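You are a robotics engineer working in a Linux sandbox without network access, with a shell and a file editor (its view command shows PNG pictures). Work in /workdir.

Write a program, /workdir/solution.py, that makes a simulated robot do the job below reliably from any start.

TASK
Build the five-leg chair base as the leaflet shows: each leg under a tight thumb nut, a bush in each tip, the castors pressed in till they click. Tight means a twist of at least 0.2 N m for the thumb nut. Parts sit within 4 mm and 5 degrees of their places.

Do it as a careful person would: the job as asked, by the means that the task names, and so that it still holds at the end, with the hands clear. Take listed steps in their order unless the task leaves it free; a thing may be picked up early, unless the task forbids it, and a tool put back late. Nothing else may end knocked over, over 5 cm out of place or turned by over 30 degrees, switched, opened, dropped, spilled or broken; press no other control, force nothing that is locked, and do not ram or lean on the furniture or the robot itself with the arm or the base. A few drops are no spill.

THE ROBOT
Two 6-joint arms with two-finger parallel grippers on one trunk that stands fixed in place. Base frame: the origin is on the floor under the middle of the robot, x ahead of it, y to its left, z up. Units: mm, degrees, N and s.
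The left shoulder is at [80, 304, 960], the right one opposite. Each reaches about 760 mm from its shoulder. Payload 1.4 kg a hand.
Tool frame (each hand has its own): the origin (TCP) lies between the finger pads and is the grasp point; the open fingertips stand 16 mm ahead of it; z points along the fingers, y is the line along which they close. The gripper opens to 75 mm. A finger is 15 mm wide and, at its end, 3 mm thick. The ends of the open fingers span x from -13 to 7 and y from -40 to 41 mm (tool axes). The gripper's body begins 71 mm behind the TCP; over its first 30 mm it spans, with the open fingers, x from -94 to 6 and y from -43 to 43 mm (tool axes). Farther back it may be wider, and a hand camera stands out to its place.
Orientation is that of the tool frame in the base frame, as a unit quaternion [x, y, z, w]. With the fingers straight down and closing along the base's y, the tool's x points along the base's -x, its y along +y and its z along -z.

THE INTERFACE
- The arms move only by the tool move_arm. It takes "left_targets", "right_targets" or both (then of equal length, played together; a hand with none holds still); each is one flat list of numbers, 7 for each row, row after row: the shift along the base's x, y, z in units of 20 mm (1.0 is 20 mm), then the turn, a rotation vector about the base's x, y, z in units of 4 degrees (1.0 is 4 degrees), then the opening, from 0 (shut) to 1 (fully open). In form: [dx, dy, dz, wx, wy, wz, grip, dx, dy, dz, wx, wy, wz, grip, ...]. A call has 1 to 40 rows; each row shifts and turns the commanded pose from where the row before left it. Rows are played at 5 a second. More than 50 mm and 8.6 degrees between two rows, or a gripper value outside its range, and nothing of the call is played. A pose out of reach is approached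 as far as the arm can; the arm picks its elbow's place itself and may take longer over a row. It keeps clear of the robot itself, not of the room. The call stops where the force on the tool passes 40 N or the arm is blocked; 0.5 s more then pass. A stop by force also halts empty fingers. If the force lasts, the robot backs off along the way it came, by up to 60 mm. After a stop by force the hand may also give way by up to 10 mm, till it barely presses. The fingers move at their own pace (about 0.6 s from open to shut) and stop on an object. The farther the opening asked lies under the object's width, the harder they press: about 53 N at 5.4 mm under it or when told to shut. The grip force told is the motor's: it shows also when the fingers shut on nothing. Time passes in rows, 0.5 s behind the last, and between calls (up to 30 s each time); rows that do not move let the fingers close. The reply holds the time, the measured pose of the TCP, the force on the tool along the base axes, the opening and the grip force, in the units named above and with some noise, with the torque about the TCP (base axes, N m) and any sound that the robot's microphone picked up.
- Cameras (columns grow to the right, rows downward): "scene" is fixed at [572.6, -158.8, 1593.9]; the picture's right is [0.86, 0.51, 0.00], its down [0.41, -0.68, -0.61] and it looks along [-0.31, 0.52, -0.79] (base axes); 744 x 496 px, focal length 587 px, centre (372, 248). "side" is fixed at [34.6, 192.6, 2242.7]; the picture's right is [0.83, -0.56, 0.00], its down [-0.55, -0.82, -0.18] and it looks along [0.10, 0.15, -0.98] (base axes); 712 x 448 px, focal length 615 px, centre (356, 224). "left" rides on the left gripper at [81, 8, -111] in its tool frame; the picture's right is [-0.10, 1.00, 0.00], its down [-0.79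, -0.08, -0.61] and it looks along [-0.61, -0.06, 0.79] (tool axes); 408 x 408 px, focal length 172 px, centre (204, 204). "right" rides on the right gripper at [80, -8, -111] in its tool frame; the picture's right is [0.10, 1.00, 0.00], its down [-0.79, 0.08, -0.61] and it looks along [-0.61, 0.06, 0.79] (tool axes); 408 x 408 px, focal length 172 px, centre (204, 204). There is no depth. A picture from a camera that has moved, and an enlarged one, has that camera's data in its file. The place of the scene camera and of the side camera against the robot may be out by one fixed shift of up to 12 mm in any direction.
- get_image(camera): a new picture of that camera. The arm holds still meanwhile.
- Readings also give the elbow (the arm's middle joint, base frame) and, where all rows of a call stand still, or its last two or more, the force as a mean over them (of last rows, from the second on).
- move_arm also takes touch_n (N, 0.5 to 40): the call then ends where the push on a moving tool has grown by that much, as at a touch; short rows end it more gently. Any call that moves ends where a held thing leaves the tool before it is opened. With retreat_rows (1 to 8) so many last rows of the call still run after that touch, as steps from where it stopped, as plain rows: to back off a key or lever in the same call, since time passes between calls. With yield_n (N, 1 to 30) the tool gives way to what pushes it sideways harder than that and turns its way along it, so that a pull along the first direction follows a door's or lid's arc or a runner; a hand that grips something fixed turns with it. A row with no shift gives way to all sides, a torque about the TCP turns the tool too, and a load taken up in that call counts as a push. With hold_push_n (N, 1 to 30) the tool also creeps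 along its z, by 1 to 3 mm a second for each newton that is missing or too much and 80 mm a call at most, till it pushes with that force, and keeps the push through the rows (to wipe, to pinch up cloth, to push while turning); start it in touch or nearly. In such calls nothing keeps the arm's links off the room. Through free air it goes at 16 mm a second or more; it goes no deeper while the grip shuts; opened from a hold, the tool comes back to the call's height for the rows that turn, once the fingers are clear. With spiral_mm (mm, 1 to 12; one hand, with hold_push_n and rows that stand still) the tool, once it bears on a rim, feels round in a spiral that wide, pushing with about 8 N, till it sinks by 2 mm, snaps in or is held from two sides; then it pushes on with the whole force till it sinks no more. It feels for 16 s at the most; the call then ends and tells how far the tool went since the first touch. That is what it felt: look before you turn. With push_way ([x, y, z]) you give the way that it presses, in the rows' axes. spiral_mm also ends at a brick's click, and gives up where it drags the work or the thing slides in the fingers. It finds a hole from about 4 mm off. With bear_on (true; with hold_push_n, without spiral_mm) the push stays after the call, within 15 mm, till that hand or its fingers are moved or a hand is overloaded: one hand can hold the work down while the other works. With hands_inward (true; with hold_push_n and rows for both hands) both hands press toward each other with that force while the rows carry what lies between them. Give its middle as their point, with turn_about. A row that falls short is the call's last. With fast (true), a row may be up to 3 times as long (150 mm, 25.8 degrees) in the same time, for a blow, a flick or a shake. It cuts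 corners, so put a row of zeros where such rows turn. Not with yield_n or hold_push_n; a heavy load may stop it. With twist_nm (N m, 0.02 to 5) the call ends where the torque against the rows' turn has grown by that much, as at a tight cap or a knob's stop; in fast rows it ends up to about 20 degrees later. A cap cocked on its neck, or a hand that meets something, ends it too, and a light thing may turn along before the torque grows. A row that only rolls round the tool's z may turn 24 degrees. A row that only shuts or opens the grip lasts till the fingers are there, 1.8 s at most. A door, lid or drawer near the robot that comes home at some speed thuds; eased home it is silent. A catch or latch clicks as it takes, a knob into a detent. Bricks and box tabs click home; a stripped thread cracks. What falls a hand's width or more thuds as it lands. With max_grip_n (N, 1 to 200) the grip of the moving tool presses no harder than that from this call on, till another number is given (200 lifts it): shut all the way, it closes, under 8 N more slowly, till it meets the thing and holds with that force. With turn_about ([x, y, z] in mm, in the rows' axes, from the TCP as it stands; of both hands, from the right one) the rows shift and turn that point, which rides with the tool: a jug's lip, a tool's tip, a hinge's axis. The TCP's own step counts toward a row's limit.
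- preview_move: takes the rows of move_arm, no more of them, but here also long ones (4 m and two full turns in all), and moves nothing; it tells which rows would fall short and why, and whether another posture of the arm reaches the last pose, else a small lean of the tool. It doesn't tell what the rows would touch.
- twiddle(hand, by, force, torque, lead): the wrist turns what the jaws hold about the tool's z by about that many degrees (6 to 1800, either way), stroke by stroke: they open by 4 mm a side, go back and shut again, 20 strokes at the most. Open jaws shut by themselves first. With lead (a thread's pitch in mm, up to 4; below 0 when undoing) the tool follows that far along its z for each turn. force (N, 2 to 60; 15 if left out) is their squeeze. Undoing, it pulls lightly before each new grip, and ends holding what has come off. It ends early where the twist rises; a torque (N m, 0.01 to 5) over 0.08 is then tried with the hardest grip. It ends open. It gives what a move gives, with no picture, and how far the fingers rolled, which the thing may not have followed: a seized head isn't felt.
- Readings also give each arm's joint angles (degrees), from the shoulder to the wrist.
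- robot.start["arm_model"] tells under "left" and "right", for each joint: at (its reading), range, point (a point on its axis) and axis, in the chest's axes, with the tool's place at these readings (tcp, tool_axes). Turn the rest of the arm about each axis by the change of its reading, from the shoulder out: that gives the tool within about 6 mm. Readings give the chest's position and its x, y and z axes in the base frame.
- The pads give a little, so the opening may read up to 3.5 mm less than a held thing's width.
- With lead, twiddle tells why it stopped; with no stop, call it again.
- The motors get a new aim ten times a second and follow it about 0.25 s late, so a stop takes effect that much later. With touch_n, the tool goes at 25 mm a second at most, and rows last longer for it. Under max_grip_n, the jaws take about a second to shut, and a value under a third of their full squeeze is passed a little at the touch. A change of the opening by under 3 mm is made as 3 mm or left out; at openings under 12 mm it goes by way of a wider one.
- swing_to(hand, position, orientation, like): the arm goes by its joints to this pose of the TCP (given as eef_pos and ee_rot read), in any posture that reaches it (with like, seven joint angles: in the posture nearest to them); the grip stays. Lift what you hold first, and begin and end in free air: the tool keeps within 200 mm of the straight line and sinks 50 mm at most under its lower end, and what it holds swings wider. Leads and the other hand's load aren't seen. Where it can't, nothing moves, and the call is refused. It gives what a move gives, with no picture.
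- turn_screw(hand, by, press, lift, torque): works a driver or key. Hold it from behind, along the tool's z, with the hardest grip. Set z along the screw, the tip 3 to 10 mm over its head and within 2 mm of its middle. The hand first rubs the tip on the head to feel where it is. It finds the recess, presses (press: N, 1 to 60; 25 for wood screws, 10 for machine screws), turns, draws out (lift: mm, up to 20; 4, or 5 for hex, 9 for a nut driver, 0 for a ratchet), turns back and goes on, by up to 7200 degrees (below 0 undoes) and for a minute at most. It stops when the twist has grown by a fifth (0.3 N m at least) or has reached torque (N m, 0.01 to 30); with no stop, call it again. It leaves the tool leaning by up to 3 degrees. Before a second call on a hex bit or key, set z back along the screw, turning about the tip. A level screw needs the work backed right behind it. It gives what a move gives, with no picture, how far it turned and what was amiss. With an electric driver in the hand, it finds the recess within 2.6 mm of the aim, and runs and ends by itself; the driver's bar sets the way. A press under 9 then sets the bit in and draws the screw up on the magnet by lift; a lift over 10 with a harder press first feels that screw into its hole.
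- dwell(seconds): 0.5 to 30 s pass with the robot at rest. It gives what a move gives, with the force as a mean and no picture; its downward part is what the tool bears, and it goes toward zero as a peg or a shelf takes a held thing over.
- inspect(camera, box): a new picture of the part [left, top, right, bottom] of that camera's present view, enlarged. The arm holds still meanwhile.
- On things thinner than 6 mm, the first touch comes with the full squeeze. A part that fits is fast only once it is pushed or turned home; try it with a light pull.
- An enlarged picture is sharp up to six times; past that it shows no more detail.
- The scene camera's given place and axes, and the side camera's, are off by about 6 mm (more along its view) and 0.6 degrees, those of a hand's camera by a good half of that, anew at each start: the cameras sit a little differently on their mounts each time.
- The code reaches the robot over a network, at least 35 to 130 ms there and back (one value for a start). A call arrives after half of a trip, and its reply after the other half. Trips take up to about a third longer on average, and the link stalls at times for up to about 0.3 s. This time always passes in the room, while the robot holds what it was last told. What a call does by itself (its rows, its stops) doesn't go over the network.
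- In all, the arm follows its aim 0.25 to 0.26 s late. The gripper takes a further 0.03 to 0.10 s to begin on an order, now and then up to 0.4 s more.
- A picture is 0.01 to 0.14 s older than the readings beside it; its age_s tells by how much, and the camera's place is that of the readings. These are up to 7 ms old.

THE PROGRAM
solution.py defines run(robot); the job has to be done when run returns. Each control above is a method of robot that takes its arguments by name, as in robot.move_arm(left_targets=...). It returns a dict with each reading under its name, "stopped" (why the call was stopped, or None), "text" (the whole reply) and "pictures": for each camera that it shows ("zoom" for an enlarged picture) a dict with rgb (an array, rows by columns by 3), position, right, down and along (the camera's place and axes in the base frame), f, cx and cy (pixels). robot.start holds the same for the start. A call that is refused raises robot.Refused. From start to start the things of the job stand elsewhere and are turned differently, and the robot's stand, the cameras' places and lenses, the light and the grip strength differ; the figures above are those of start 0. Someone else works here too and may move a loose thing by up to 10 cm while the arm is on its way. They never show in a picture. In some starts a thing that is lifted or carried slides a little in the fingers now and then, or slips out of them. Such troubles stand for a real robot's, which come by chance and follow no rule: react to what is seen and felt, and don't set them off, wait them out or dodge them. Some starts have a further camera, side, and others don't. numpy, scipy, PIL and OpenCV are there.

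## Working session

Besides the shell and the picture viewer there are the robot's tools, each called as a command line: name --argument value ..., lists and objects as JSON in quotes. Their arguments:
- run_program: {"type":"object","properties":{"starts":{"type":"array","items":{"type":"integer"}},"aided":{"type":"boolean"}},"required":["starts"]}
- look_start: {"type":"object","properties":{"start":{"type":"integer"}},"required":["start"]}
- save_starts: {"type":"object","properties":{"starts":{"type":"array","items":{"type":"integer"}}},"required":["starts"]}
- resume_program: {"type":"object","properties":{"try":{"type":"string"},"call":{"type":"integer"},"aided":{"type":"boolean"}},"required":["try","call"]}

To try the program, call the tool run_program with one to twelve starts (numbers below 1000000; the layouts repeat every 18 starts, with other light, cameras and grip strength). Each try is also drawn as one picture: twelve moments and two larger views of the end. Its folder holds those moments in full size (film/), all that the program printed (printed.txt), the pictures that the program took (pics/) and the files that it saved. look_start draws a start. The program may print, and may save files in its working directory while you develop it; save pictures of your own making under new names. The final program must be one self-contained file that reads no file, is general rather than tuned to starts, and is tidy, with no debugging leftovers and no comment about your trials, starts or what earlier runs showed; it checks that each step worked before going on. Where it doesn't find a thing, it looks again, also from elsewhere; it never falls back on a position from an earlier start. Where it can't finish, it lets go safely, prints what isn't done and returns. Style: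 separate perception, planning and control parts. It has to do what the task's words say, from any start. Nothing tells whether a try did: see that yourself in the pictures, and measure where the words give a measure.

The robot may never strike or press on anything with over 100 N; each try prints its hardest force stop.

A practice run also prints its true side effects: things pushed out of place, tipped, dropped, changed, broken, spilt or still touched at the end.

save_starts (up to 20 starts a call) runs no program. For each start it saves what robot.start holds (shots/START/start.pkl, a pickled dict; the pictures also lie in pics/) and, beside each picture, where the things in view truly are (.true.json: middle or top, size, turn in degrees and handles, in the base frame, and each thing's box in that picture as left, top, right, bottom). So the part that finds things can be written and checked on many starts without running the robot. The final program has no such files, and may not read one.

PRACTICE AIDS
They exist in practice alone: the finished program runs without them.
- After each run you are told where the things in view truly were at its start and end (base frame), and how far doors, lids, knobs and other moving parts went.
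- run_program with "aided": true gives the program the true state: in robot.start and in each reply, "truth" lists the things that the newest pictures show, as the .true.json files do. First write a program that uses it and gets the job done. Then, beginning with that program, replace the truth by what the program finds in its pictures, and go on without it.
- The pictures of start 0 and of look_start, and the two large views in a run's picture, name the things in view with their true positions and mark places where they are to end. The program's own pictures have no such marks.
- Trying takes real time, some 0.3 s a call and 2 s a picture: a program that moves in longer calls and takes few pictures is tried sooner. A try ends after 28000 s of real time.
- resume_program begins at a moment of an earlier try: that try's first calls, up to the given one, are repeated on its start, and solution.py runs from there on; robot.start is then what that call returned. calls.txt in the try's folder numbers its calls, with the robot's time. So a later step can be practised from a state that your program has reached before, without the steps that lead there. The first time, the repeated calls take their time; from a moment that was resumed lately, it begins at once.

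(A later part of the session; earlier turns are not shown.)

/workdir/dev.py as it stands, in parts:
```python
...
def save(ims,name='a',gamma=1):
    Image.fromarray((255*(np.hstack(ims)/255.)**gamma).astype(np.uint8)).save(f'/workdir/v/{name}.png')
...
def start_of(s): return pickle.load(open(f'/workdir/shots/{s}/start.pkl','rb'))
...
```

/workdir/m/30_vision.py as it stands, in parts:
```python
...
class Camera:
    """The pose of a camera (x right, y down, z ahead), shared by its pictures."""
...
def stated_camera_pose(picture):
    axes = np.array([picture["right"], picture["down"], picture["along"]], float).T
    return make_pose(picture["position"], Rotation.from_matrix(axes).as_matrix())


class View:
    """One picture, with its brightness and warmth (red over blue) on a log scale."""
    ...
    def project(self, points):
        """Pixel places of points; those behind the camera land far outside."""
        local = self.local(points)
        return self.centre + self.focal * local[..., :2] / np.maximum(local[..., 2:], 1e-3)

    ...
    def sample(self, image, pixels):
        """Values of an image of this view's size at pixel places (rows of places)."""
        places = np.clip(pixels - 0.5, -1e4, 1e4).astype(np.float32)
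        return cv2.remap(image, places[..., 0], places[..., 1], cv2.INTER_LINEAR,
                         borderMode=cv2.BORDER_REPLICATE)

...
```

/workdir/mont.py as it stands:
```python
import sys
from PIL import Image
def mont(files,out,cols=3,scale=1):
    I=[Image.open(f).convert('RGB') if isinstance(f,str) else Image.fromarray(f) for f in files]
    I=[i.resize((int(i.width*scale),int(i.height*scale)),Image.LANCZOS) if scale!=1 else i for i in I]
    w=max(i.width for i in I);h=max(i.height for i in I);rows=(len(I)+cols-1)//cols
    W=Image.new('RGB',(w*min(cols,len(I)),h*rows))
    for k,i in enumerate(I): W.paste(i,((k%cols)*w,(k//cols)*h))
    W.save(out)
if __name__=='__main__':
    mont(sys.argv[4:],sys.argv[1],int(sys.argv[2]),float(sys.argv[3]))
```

```bash
cd /workdir; for f in e2 e4 e5 e6 e7 e8 e9; do echo "## $f"; cat x/$f.py; done; cat dev.py t4.py last.sh
```

```text
## e2
def insert(L,B,part,goal,point,entry,free,spots,yaw=True,off=(0,0),hover=4):
    """goal(): seated pose of the part; entry: height above the seat at which it meets the rim"""
    grasp=inverse(L.tool)@part.pose
    def see(tag):
        nonlocal grasp
        part.pose=L.tool@grasp;observe(L,B,free(),spots(),tag);grasp=inverse(L.tool)@part.pose
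        P('   off',transform(part.pose,point)-transform(goal(),point),difference(part.pose,goal())[3:])
    T=lambda h:shift(off[0],off[1],h)@goal()@inverse(grasp)
    lin(L,T(entry+14),8);see('high')
    lin(L,T(entry+hover),4);show(L,'hover',None,T(entry+hover))
    for k in range(2):
        see('hover');n=len(R.log);ok=L.trim(T(entry),transform(grasp,point),.3,yaw)
        if len(R.log)==n: break
    L.dip(transform(grasp,point),transform(goal(),point)[2]+entry-5,push=2);show(L,'dip');see('dip')
    return grasp
def main(R):
    board,hub,L,Rt=setup(R)
    goto(Rt,hand_pose([300,-450,1000],-30))
    calibrate(L,[board,hub],tour(L,hub.position))
    legs=[Body('leg',shift(345+64*k,544,749)@turn_z(-90)) for k in range(5)];leg=legs[0];B=[board,hub]+legs
    G=hand_pose([-22,0,22],180)   # tool in the leg's frame, camera over the socket
    T=leg.pose@G;goto(L,shift(z=45)@T,grip=46,rest=3)
    observe(L,B,{leg:sliding(3,2)},[(leg.position,70)],'pick');T=leg.pose@G
    r=lin(L,T,6);show(L,'at leg',r,T)
    r=L.set_grip(0);show(L,'shut',r,T)
    grasp=inverse(L.tool)@leg.pose
    r=lin(L,shift(z=90)@T);show(L,'lift',r)
    goal=lambda:hub.pose@shift(STUD_RADIUS-LEG_HOLE,0,CHANNEL_FLOOR)
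    goto(L,shift(z=70)@goal()@inverse(grasp));leg.pose=L.tool@grasp
    checkpoint('a',(state(L),state(Rt),[b.pose for b in B]))
    for off in[(0,0),(0,.8),(-1.2,0),(0,-1.6),(2,0),(0,0)]:
        P('=== OFF',off)
        grasp=insert(L,B,leg,goal,[LEG_HOLE,0,0],34,lambda:{hub:sliding(2,1),leg:loosely(1.5,1.)},lambda:[(transform(leg.pose,[LEG_HOLE,0,5]),40)],off=off)
        if off!=(0,0) or not 'first' in dir(): lin(L,shift(z=25)@L.tool,5,free=False);leg.pose=L.tool@grasp;first=1
    T=shift(z=-2)@goal()@inverse(grasp);r=lin(L,T,4,free=False);show(L,'down',r,T);leg.pose=L.tool@grasp
    observe(L,B,{hub:sliding(2,1),leg:loosely(2,1.5)},[],'down');P('off',difference(leg.pose,goal()))
    L.set_grip(45);lin(L,shift(z=50)@L.tool);leg.pose=goal()
    observe(L,B,{hub:sliding(2,1),leg:loosely(2,1.5)},[(leg.position,70)],'done');P('off',difference(leg.pose,goal()))
    checkpoint('b',(state(L),state(Rt),[b.pose for b in B]))
    P(truth('leg')[0],truth('hub'),L.bias,L.kick_threshold)
## e4
def main(R):
    L,Rt,B=load('/workdir/runs/014_start4/ck_b.pkl');board,hub,leg=B[:3];leg.pose=hub.pose@shift(STUD_RADIUS-LEG_HOLE,0,CHANNEL_FLOOR)
    nut=Body('nut',shift(325,-50,749));B.append(nut)
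    T=hand_pose(nut.position+[0,0,19.5],-53);lin(L,shift(z=40)@L.tool);goto(L,shift(z=70)@T,grip=44);lin(L,shift(z=25)@T)
    observe(L,B,{nut:sliding(3,0)},[(nut.position,25)],'pick');T=hand_pose(nut.position+[0,0,19.5],-53)
    r=lin(L,T,5);show(L,'at nut',r,T)
    r=L.set_grip(0);show(L,'shut',r,T)
    grasp=inverse(L.tool)@nut.pose
    r=lin(L,shift(z=100)@T);show(L,'lift',r)
    seat=lambda:hub.pose@shift(STUD_RADIUS,0,CHANNEL_FLOOR+LEG_HEIGHT)
    goal=lambda:shift(*seat()[:3,3])@turn_z(40)
    goto(L,shift(z=50)@goal()@inverse(grasp));nut.pose=L.tool@grasp;show(L,'over')
    grasp=insert(L,B,nut,goal,[0,0,0],12,lambda:{hub:sliding(2,1),nut:loosely(1.5,1.5)},lambda:[(nut.position,30)],yaw=False)
    checkpoint('c',(state(L),state(Rt),[b.pose for b in B]))
    for k in range(3):
        r=L.call('twiddle',hand='left',by=360,force=15,torque=.25,lead=1.25);show(L,'twiddle',r);P(r['text'].split('\n')[-1],[k for k in r.keys() if not k.startswith(('left','right'))])
        nut.pose=shift(*seat()[:2,3],nut.position[2]-1);observe(L,B,{hub:sliding(3,2),nut:np.diag([1,1,2,1,1,0.])},[(nut.position,30)],'tw');P('nut',nut.position-seat()[:3,3],truth('nut')[0],truth('hub'))
## e5
def about(p,a,dz=0): return shift(p[0],p[1],dz)@turn_z(a)@shift(-p[0],-p[1],0)
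def main(R):
    L,Rt,B=load('/workdir/runs/015_start4/ck_c.pkl');board,hub,leg=B[:3];nut=B[7]
    seat=lambda:(hub.pose@shift(STUD_RADIUS,0,CHANNEL_FLOOR+LEG_HEIGHT))[:3,3]
    h=heading(seat()-shoulder('left'));z=8.
    def tr():
        R.get_image(camera='scene');t=[t for t in R.last['truth'] if 'nut' in t['name']][0];hb=truth('hub')[0];return t['centre'],t['yaw'],hb['centre'],hb['yaw']
    def stroke(by,dz,step=8,**k):
        T=L.tool;n=int(abs(by)/step)+1;Q=L.joints_for(np.array([about(seat(),by*i/n,dz*i/n)@T for i in range(1,n+1)]))
        r=L.follow(Q,free=False,**k);return r,about(seat(),by,dz)@T
    def back(z):
        L.set_grip(38,2);y0=yawof(L.tool);y1=h+95;n=int(abs(y1-y0)/8)+1
        Ts=np.array([hand_pose(seat()+[0,0,z+19.5],y0+(y1-y0)*i/n) for i in range(1,n+1)]);r=L.follow(L.joints_for(Ts));show(L,'back',r,Ts[-1])
    for k in range(16):
        if k: back(max(z,0))
        r=L.set_grip(0,3,max_grip_n=14);y0=yawof(L.tool);by=(h-95)-y0
        r,G=stroke(by,by/360*1.25-(2 if k==0 else 0));z+=by/360*1.25
        show(L,'stroke %d z%.1f'%(k,z),r,G);P('    lag',backward('left',L.command)-L.joints,tr())
        if k>=9: checkpoint('d%d'%k,(state(L),state(Rt),[b.pose for b in B]))
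        if abs(L.moment[2])>.45: break
## e6
def about(p,a,dz=0): return shift(p[0],p[1],dz)@turn_z(a)@shift(-p[0],-p[1],0)
def main(R):
    L,Rt,B=load('/workdir/runs/016_start4/ck_d10.pkl');board,hub,leg=B[:3];nut=B[7]
    seat=lambda:(hub.pose@shift(STUD_RADIUS,0,CHANNEL_FLOOR+LEG_HEIGHT))[:3,3]
    h=heading(seat()-shoulder('left'));z=8.
    def tr():
        R.get_image(camera='scene');t=[t for t in R.last['truth'] if 'nut' in t['name']][0];hb=truth('hub')[0];return t['centre'],t['yaw'],hb['centre'],hb['yaw']
    def stroke(by,dz,step=8,**k):
        T=L.tool;n=int(abs(by)/step)+1;Q=L.joints_for(np.array([about(seat(),by*i/n,dz*i/n)@T for i in range(1,n+1)]))
        r=L.follow(Q,free=False,**k);return r,about(seat(),by,dz)@T
    def back(z):
        L.set_grip(38,2);y0=yawof(L.tool);y1=h+95;n=int(abs(y1-y0)/8)+1
        Ts=np.array([hand_pose(seat()+[0,0,z+19.5],y0+(y1-y0)*i/n) for i in range(1,n+1)]);r=L.follow(L.joints_for(Ts));show(L,'back',r,Ts[-1])
    back(1);r=L.set_grip(0,3,max_grip_n=14);y0=yawof(L.tool);by=(h-95)-y0
    r,G=stroke(by,by/360*1.25,twist_nm=.1);show(L,'stroke',r,G);P(r['stopped'],yawof(L.tool)-y0,tr())
    L.set_grip(38,2);T=hand_pose(seat()+[0,0,19.5],h+20);n=12;y0=yawof(L.tool);L.follow(L.joints_for(np.array([hand_pose(seat()+[0,0,19.5],y0+(h+20-y0)*i/n) for i in range(1,n+1)])))
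    r=L.set_grip(0,3,max_grip_n=200);show(L,'grip',r);T0=L.tool
    checkpoint('e',(state(L),state(Rt),[b.pose for b in B]))
    for lead in(1.5,2.5,3.5,4.5,5.5,6.5,8,9.5,11):
        T=L.tool;q=L.joints_for(about(seat(),-lead)@T);r=L.send([q+L.bias]*4)
        show(L,'lead %.1f'%lead,r);P('    turned %.1f'%(yawof(L.tool)-yawof(T0)),'lag',backward('left',L.command)-L.joints,tr())
    r=L.set_grip(0,4);show(L,'ease',r);P('    turned %.1f'%(yawof(L.tool)-yawof(T0)),tr())
    for lead in(1.5,2.5,3.5,4.5,5.5,6.5,8,9.5):
        T=L.tool;q=L.joints_for(about(seat(),lead)@T);r=L.send([q+L.bias]*4)
        show(L,'undo %.1f'%lead,r);P('    turned %.1f'%(yawof(L.tool)-yawof(T0)),'lag',backward('left',L.command)-L.joints,tr())
## e7
def main(R):
    L,Rt,B=load('/workdir/runs/017_start4/ck_e.pkl');board,hub,leg=B[:3];nut=B[7]
    seat=lambda:(hub.pose@shift(STUD_RADIUS,0,CHANNEL_FLOOR+LEG_HEIGHT))[:3,3]
    for lead in(3,6,8,9,10):
        r=L.send([L.joints_for(about(seat(),-lead)@L.tool)+L.bias]*4);show(L,'lead %.1f'%lead,r)
    L.set_grip(0,2);L.set_grip(44);lin(L,shift(z=50)@L.tool);anchor(L);nut.pose=shift(*seat())
    T=leg.pose@hand_pose([35,0,22],180);goto(L,shift(z=50)@T);show(L,'over',None,shift(z=50)@T);lin(L,T,6);show(L,'at',None,T);L.set_grip(0);show(L,'shut')
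    rel=[inverse(hub.pose)@b.pose for b in(leg,nut)];g=inverse(hub.pose)@L.tool
    def move(M,n):
        H=[blend(np.eye(4),M,i/n) if M[0,0]==1 else about(hub.position,heading(M[:3,0])*i/n) for i in range(1,n+1)]
        r=L.follow(L.joints_for(np.array([h@hub.pose@g for h in H])),free=False);hub.pose=M@hub.pose;show(L,'moved',r,hub.pose@g);P('   lag',backward('left',L.command)-L.joints,tr('hub','leg','nut'),hub.position)
    for k in range(3): move(about(hub.position,20),6)
    for k in range(2): move(shift(-20,-15,0),5)
    L.set_grip(44);hub.pose=L.tool@inverse(g);hub.pose=shift(*hub.position[:2],749)@turn_z(heading(hub.pose[:3,0]));lin(L,shift(z=90)@L.tool)
    v=L.look();f=Fit([v],[hub],{hub:sliding(20,8)},(20,16,12,9,7,5,4,3,2));leg.pose,nut.pose=[hub.pose@r for r in rel]
    observe(L,B,{hub:sliding(5,3)},[],'hub');leg.pose,nut.pose=[hub.pose@r for r in rel];P(hub.position,heading(hub.pose[:3,0]),tr('hub','leg','nut'))
    goto(L,hand_pose([300,450,1000],30))
    calibrate(Rt,[board,hub],[shift(z=25)@T for T in tour(Rt,np.array([480,0,749]))])
    checkpoint('f',(state(L),state(Rt),[b.pose for b in B]))
## e8
def main(R):
    L,A,B=load('/workdir/runs/018_start4/ck_f.pkl');board,hub,leg=B[:3];nut=B[7]
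    hub.pose=shift(509.7,166.7,749)@turn_z(218);leg.pose=hub.pose@shift(STUD_RADIUS-LEG_HOLE,0,CHANNEL_FLOOR);nut.pose=hub.pose@shift(STUD_RADIUS,0,48)
    A.errors=ArmErrors('right',A.errors.stated_mount)
    calibrate(A,[board,hub,leg],[shift(z=25)@T for T in tour(A,np.array([480,0,749]))])
    checkpoint('f2',(state(L),state(A),[b.pose for b in B]))
    bush=Body('bush',shift(325,-110,749));B.append(bush)
    H=BUSH_HEIGHT+16-9
    T=hand_pose(bush.position+[0,0,H],90);goto(A,shift(z=90)@T,grip=40);lin(A,shift(z=25)@T)
    observe(A,B,{bush:sliding(3,0)},[(bush.position,25)],'pick');T=hand_pose(bush.position+[0,0,H],90)
    r=lin(A,T,5);show(A,'at bush',r,T)
    r=A.set_grip(0);show(A,'shut',r,T)
    grasp=inverse(A.tool)@bush.pose
    r=lin(A,shift(z=20)@T,4);show(A,'lift',r);r=lin(A,shift(z=100)@T);show(A,'lift',r)
    rim=lambda:transform(leg.pose,[LEG_SOCKET,0,LEG_HEIGHT])
    goal=lambda:shift(*rim()-[0,0,BUSH_BODY])
    goto(A,shift(z=50)@goal()@inverse(grasp));bush.pose=A.tool@grasp;show(A,'over')
    observe(A,B,{hub:sliding(4,2),leg:sliding(4,2),bush:loosely(1.5,.3)},[(rim(),30)],'over')
    grasp=insert(A,B,bush,goal,[0,0,0],BUSH_BODY,lambda:{hub:sliding(2,1),leg:sliding(2,1),bush:loosely(1.5,.3)},lambda:[(rim()+[0,0,8],30)],yaw=False,tol=.6,depth=6)
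    P(trr('bush',rim()),rim())
    checkpoint('g',(state(A),state(L),[b.pose for b in B]))
    for F in(0,3,6,10,15,20):
        T=shift(z=-1)@goal()@inverse(grasp);q=A.joints_for(blend(A.tool,T,min(1,6/max(length(difference(T,A.tool)[:3]),1))))
        r=A.send([q+A.bias+A.LAG*np.sign(q-A.joints)*(abs(q-A.joints)>.3)+lead(A,[0,0,-F])]*3);show(A,'press %d'%F,r,T)
    A.set_grip(0,2);r=A.set_grip(40);show(A,'open',r);lin(A,shift(z=25)@A.tool);bush.pose=goal()
    observe(A,B,{hub:sliding(2,1),leg:sliding(2,1),bush:np.diag([1,1,4,0,0,0.])},[(rim()+[0,0,5],30)],'done');P(trr('bush',rim()),rim(),bush.position)
    checkpoint('h',(state(L),state(A),[b.pose for b in B]))
## e9
def main(R):
    L,A,B=load('/workdir/runs/020_start4/ck_h.pkl');board,hub,leg=B[:3];nut,bush=B[7:9]
    leg.pose=hub.pose@shift(STUD_RADIUS-LEG_HOLE,0,CHANNEL_FLOOR);bush.pose=leg.pose@shift(LEG_SOCKET,0,LEG_HEIGHT-BUSH_BODY)
    cas=Body('castor',shift(325,-180,773)@turn_y(3));B.append(cas)
    G=hand_pose([6,0,42],0)
    lin(A,shift(z=70)@A.tool);T=cas.pose@G;goto(A,shift(z=90)@T,grip=70);lin(A,shift(z=45)@T)
    observe(A,B,{cas:loosely(2,3)},[(cas.position+[10,0,25],50)],'pick');T=cas.pose@G;P(cas.pose,trr('braked',cas.position))
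    r=lin(A,T,5);show(A,'at castor',r,T)
    r=A.set_grip(0);show(A,'shut',r,T)
    grasp=inverse(A.tool)@cas.pose
    r=lin(A,shift(z=30)@T,4);show(A,'lift',r);r=lin(A,shift(z=85)@T);show(A,'lift',r)
    rim=lambda:transform(bush.pose,[0,0,BUSH_HEIGHT])
    goal=lambda:shift(*rim())@turn_z(-40)
    goto(A,shift(z=45)@goal()@inverse(grasp));cas.pose=A.tool@grasp;show(A,'over')
    observe(A,B,{hub:sliding(2,1),leg:sliding(2,1),bush:sliding(2,0),cas:loosely(1.5,1.5)},[(rim()+[0,0,30],60)],'over');P(cas.pose,trr('braked',cas.position))
    grasp=insert(A,B,cas,goal,[0,0,-CASTOR_STEM],CASTOR_STEM,lambda:{hub:sliding(2,1),leg:sliding(2,1),bush:sliding(2,0),cas:loosely(1.5,1)},lambda:[(rim()+[0,0,8],30),(rim()+[0,0,40],60)],yaw=False,tol=.6,depth=8)
    P(trr('braked',rim()),rim())
    checkpoint('i',(state(L),state(A),[b.pose for b in B]))
    for F in(0,0,3,6,10,15,20,25,30):
        T=shift(z=-1)@goal()@inverse(grasp);q=A.joints_for(blend(A.tool,T,min(1,6/max(length(difference(T,A.tool)[:3]),1))))
        r=A.send([q+A.bias+A.LAG*np.sign(q-A.joints)*(abs(q-A.joints)>.3)+lead(A,[0,0,-F])]*3);show(A,'press %d'%F,r,T);R.get_image(camera='right');P('    ',trr('braked',rim()))
        if r['stopped']: break
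    A.set_grip(0,2);r=A.set_grip(70);show(A,'open',r);lin(A,shift(z=45)@A.tool);cas.pose=goal()
    observe(A,B,{hub:sliding(2,1),leg:sliding(2,1),cas:np.diag([1,1,4,1,1,3.])},[(rim()+[0,0,25],50)],'done');P(trr('braked',rim()),rim(),cas.pose)
    checkpoint('j',(state(L),state(A),[b.pose for b in B]))
import glob,pickle,numpy as np,cv2,os
from mont import mont
np.set_printoptions(precision=2,suppress=True,linewidth=170)
def source(upto='99'):
    return ''.join(open(f).read() for f in sorted(glob.glob('/workdir/m/*.py')) if os.path.basename(f)[:2]<=upto)
_src=source();open('/workdir/v/_all.py','w').write(_src)
exec(compile(_src,'/workdir/v/_all.py','exec'))
def overlay(view,bodies,scale=1,screens=(),mask=True):
    im=view.rgb.copy()
    if mask: im[view.hidden>0]=(im[view.hidden>0]*.7+np.array([0,50,0])).astype(np.uint8)
    im=cv2.resize(im,None,fx=scale,fy=scale,interpolation=cv2.INTER_CUBIC);S=[s for b in list(bodies)+list(screens) for s in b.solids()]
    col={'board':(0,255,255),'hub':(255,0,255),'leg':(0,255,0),'nut':(255,0,0),'bush':(0,0,255),'castor':(255,255,0)}
    for b in bodies:
        P,_=visible_edges(view,b,S)
        for u in view.project(transform(b.pose,P))*scale-.5: cv2.circle(im,(int(u[0]*16),int(u[1]*16)),14,col.get(b.kind,(255,0,0)),-1,cv2.LINE_AA,4)
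    return im
def pictures(run):
    log=pickle.load(open(f'/workdir/runs/{run}/log.pkl','rb'));out=[];state=dict(log[0][2])
    for i,(name,k,r) in enumerate(log):
        state.update(r)
        if name in('get_image','inspect'):
            pic=r['pictures'][k['camera'] if name=='get_image' else 'zoom'];out.append(dict(i=i,camera=k['camera'],zoom=name=='inspect',pic=dict(pic),state=dict(state)))
    return log,out
def read_pose(st,a): return make_pose(st[a+'_eef_pos'],Rotation.from_quat(st[a+'_ee_rot']).as_matrix())

from PIL import Image
def lastrun(start=None): return sorted(glob.glob(f'/workdir/runs/*_start{"*" if start is None else start}'))[-1]
def loadlog(run):
    return pickle.load(open(run+'/log.pkl','rb'))
def loadpic(run,log,i):
    name,p=list(log[i][2]['pictures'].items())[0];return dict(p,rgb=np.array(Image.open(f'{run}/pics/{i:03d}_{name}.png').convert('RGB')))
def loadpic(run,log,i):
    files=[f for f in sorted(glob.glob(run+'/pics/*.png'),key=lambda f:int(os.path.basename(f).split('_')[0])) if not os.path.basename(f).startswith('000')]
    idx=[k for k,l in enumerate(log) if l[0] in('get_image','inspect') and 'refused' not in l[2]];files=files[len(files)-len(idx):] if len(files)>len(idx) else files
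    name,p=list(log[i][2]['pictures'].items())[0];return dict(p,rgb=np.array(Image.open(files[idx.index(i)]).convert('RGB')))
from scipy.optimize import least_squares
def fitdims(make,p0,obs,its=(5,4,3,2.5,2,2),sig=1.):
    """obs: list of (views,pose,freedom(6x6),screens)"""
    names=list(p0);x=np.r_[[p0[n] for n in names],np.zeros(6*len(obs))];x0=x.copy();n=len(names)
    def model(x):
        s=make(**dict(zip(names,x[:n])));return s,[nudge(o[2]@x[n+6*k:n+6*k+6],o[1][:3,3])@o[1] for k,o in enumerate(obs)]
    for reach in its:
        s,poses=model(x);M=[]
        for k,o in enumerate(obs):
            b=Body('x',poses[k],s);S=b.solids()+[q for t in o[3] for q in t.solids()]
            for v in o[0]:
                P,T=s.edges(transform(inverse(b.pose),v.camera.position));P=transform(b.pose,P);T=T@b.pose[:3,:3].T
                keep=np.flatnonzero(v.shows(v.project(P),3)&~blocked(P+2*unit(v.camera.position-P),v.camera.position,S));M.append((k,v,keep,*match_edges(v,P[keep],T[keep],reach)))
        def res(x):
            s,poses=model(x);r=[(x-x0)[:n]/sig*.5,x[n:]*.5]
            for k,v,keep,pl,nr,w in M:
                P=transform(poses[k],s.edges(transform(inverse(poses[k]),v.camera.position))[0][keep]);r.append(((v.project(P)-pl)*nr).sum(1)*np.sqrt(w))
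            return np.concatenate(r)
        r=least_squares(res,x,loss='cauchy',f_scale=.7,max_nfev=12);x=r.x
    print({k:round(float(v),2) for k,v in zip(names,x)},'rms %.2f'%np.sqrt(np.mean(np.minimum(r.fun**2,4))))
    s,poses=model(x)
    for k,o in enumerate(obs): print('  ',difference(poses[k],o[1]))
    return s,poses
def arm_of(s):
    a=Arm.__new__(Arm);vars(a).update(s[0]);a.errors=ArmErrors.__new__(ArmErrors);vars(a.errors).update(s[1]);return a
def save(ims,name='a',gamma=1):
    Image.fromarray((255*(np.hstack(ims)/255.)**gamma).astype(np.uint8)).save(f'/workdir/v/{name}.png')
import json
def truth_of(s):
    T={}
    for f in glob.glob(f'/workdir/shots/{s%18}/pics/*.true.json')+glob.glob(f'/workdir/shots/{s%18+18}/pics/*.true.json'):
        for t in json.load(open(f))['things']: T[(t['name'],tuple(t['centre']))]=t
    return list(T.values())
def true_board(s):
    s%=18;c={0:(241,523,45),6:(490,250,0),7:(490,250,0),10:(490,250,0),16:(540,150,0),17:(440,250,0),12:(480,208,1)}.get(s,(490,200,0))
    b=shift(c[0],c[1],749)@turn_z(c[2]);h=b@shift(12.8)@turn_z(180)
    if s==17: h=shift(392,252,749)@turn_z(93)@shift(12.8)@turn_z(180)
    return Body('board',b),Body('hub',h)
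def start_of(s): return pickle.load(open(f'/workdir/shots/{s}/start.pkl','rb'))
def wire(im,v,P,col=(255,0,0),scale=1,closed=True):
    cv2.polylines(im,[((v.project(np.array(P,float))*scale-.5)*16).astype(np.int32)],closed,col,1,cv2.LINE_AA,4)
from dev import *
import time,sys
for s in range(int(sys.argv[1]),36,2):
    st=start_of(s);tb,th=true_board(s);out=[]
    for cam in('scene','side'):
        if cam not in st['pictures']: continue
        t=time.time();p=st['pictures'][cam];v=View(p,Camera(stated_camera_pose(p)))
        for side in MIRROR:
            for c in arm_hulls(link_poses(side,np.delete(st[side+'_joint angles'],2))): v.hide(c,5)
        hub,f=find_hub(v);board,g=find_board(v,hub);lf=find_leaflet([v],board)
        d=difference(board.pose,tb.pose);e=difference(lf.pose,board.pose@shift(250,0,-9))
        out.append('%s hub %.2f/%d %s %.1f board %.2f %s %.1f lf %s %.1fs'%(cam,f.support(),f.seen[hub],(hub.position-th.position).round(),wrap(heading(hub.pose[:3,0])-heading(th.pose[:3,0]),72),g.support(),d[:3].round(),d[5],e[[0,1,5]].round(),time.time()-t))
    print(s,*out,sep=' | ',flush=True)
d=$(ls -d /workdir/runs/* | tail -1); echo $d; cat $d/out.txt | cut -c1-${1:-420}; ls $d/o*.png 2>/dev/null | xargs -n1 basename | tr '\n' ' '
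```

View /workdir/start0/pics/000_scene.png

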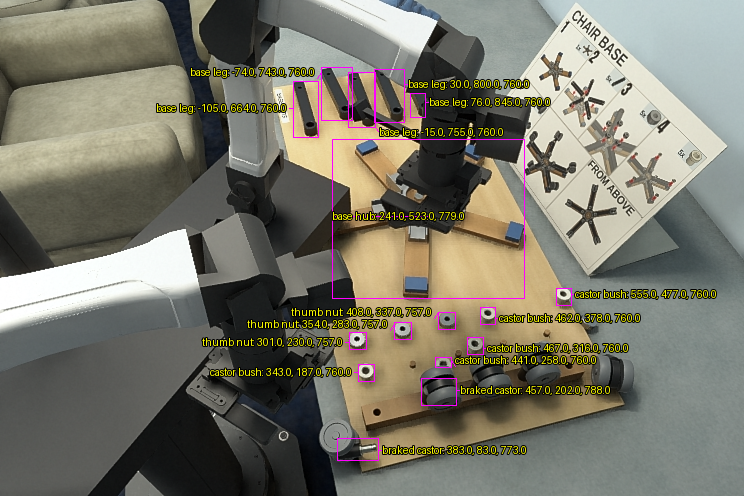

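View /workdir/start0/pics/000_side.png

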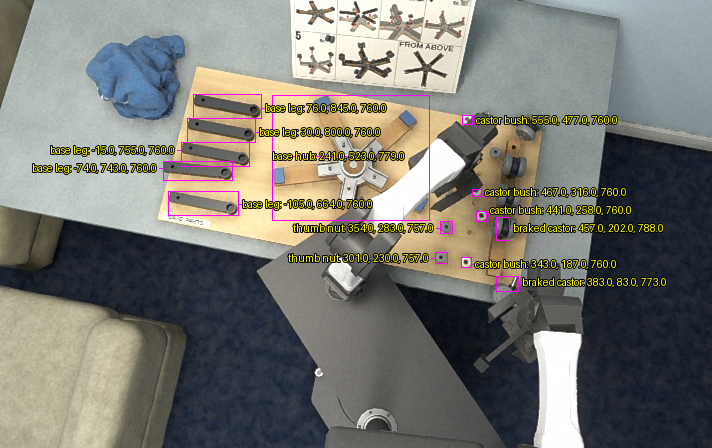

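```bash
cd /workdir; cat > t5.py <<'E'
from dev import *
def ortho(s,cam,x=(150,900),y=(-480,760),res=1.6):
    st=start_of(s);p=st['pictures'][cam];v=View(p,Camera(stated_camera_pose(p)))
    X,Y=np.meshgrid(np.arange(x[1],x[0],-res),np.arange(y[1],y[0],-res),indexing='ij')
    im=v.sample(v.rgb,v.project(np.dstack([X,Y,0*X+755]))).copy();cv2.putText(im,str(s),(5,25),0,1,(255,0,0),2);return im
ims=[ortho(s,'side',res=2.0) for s in range(1,19)]
for k in range(2): save([np.vstack([np.hstack(ims[9*k+3*r:9*k+3*r+3]) for r in range(3)])],'m%d'%k)
E
python t5.py
```

```text
(no output)
```

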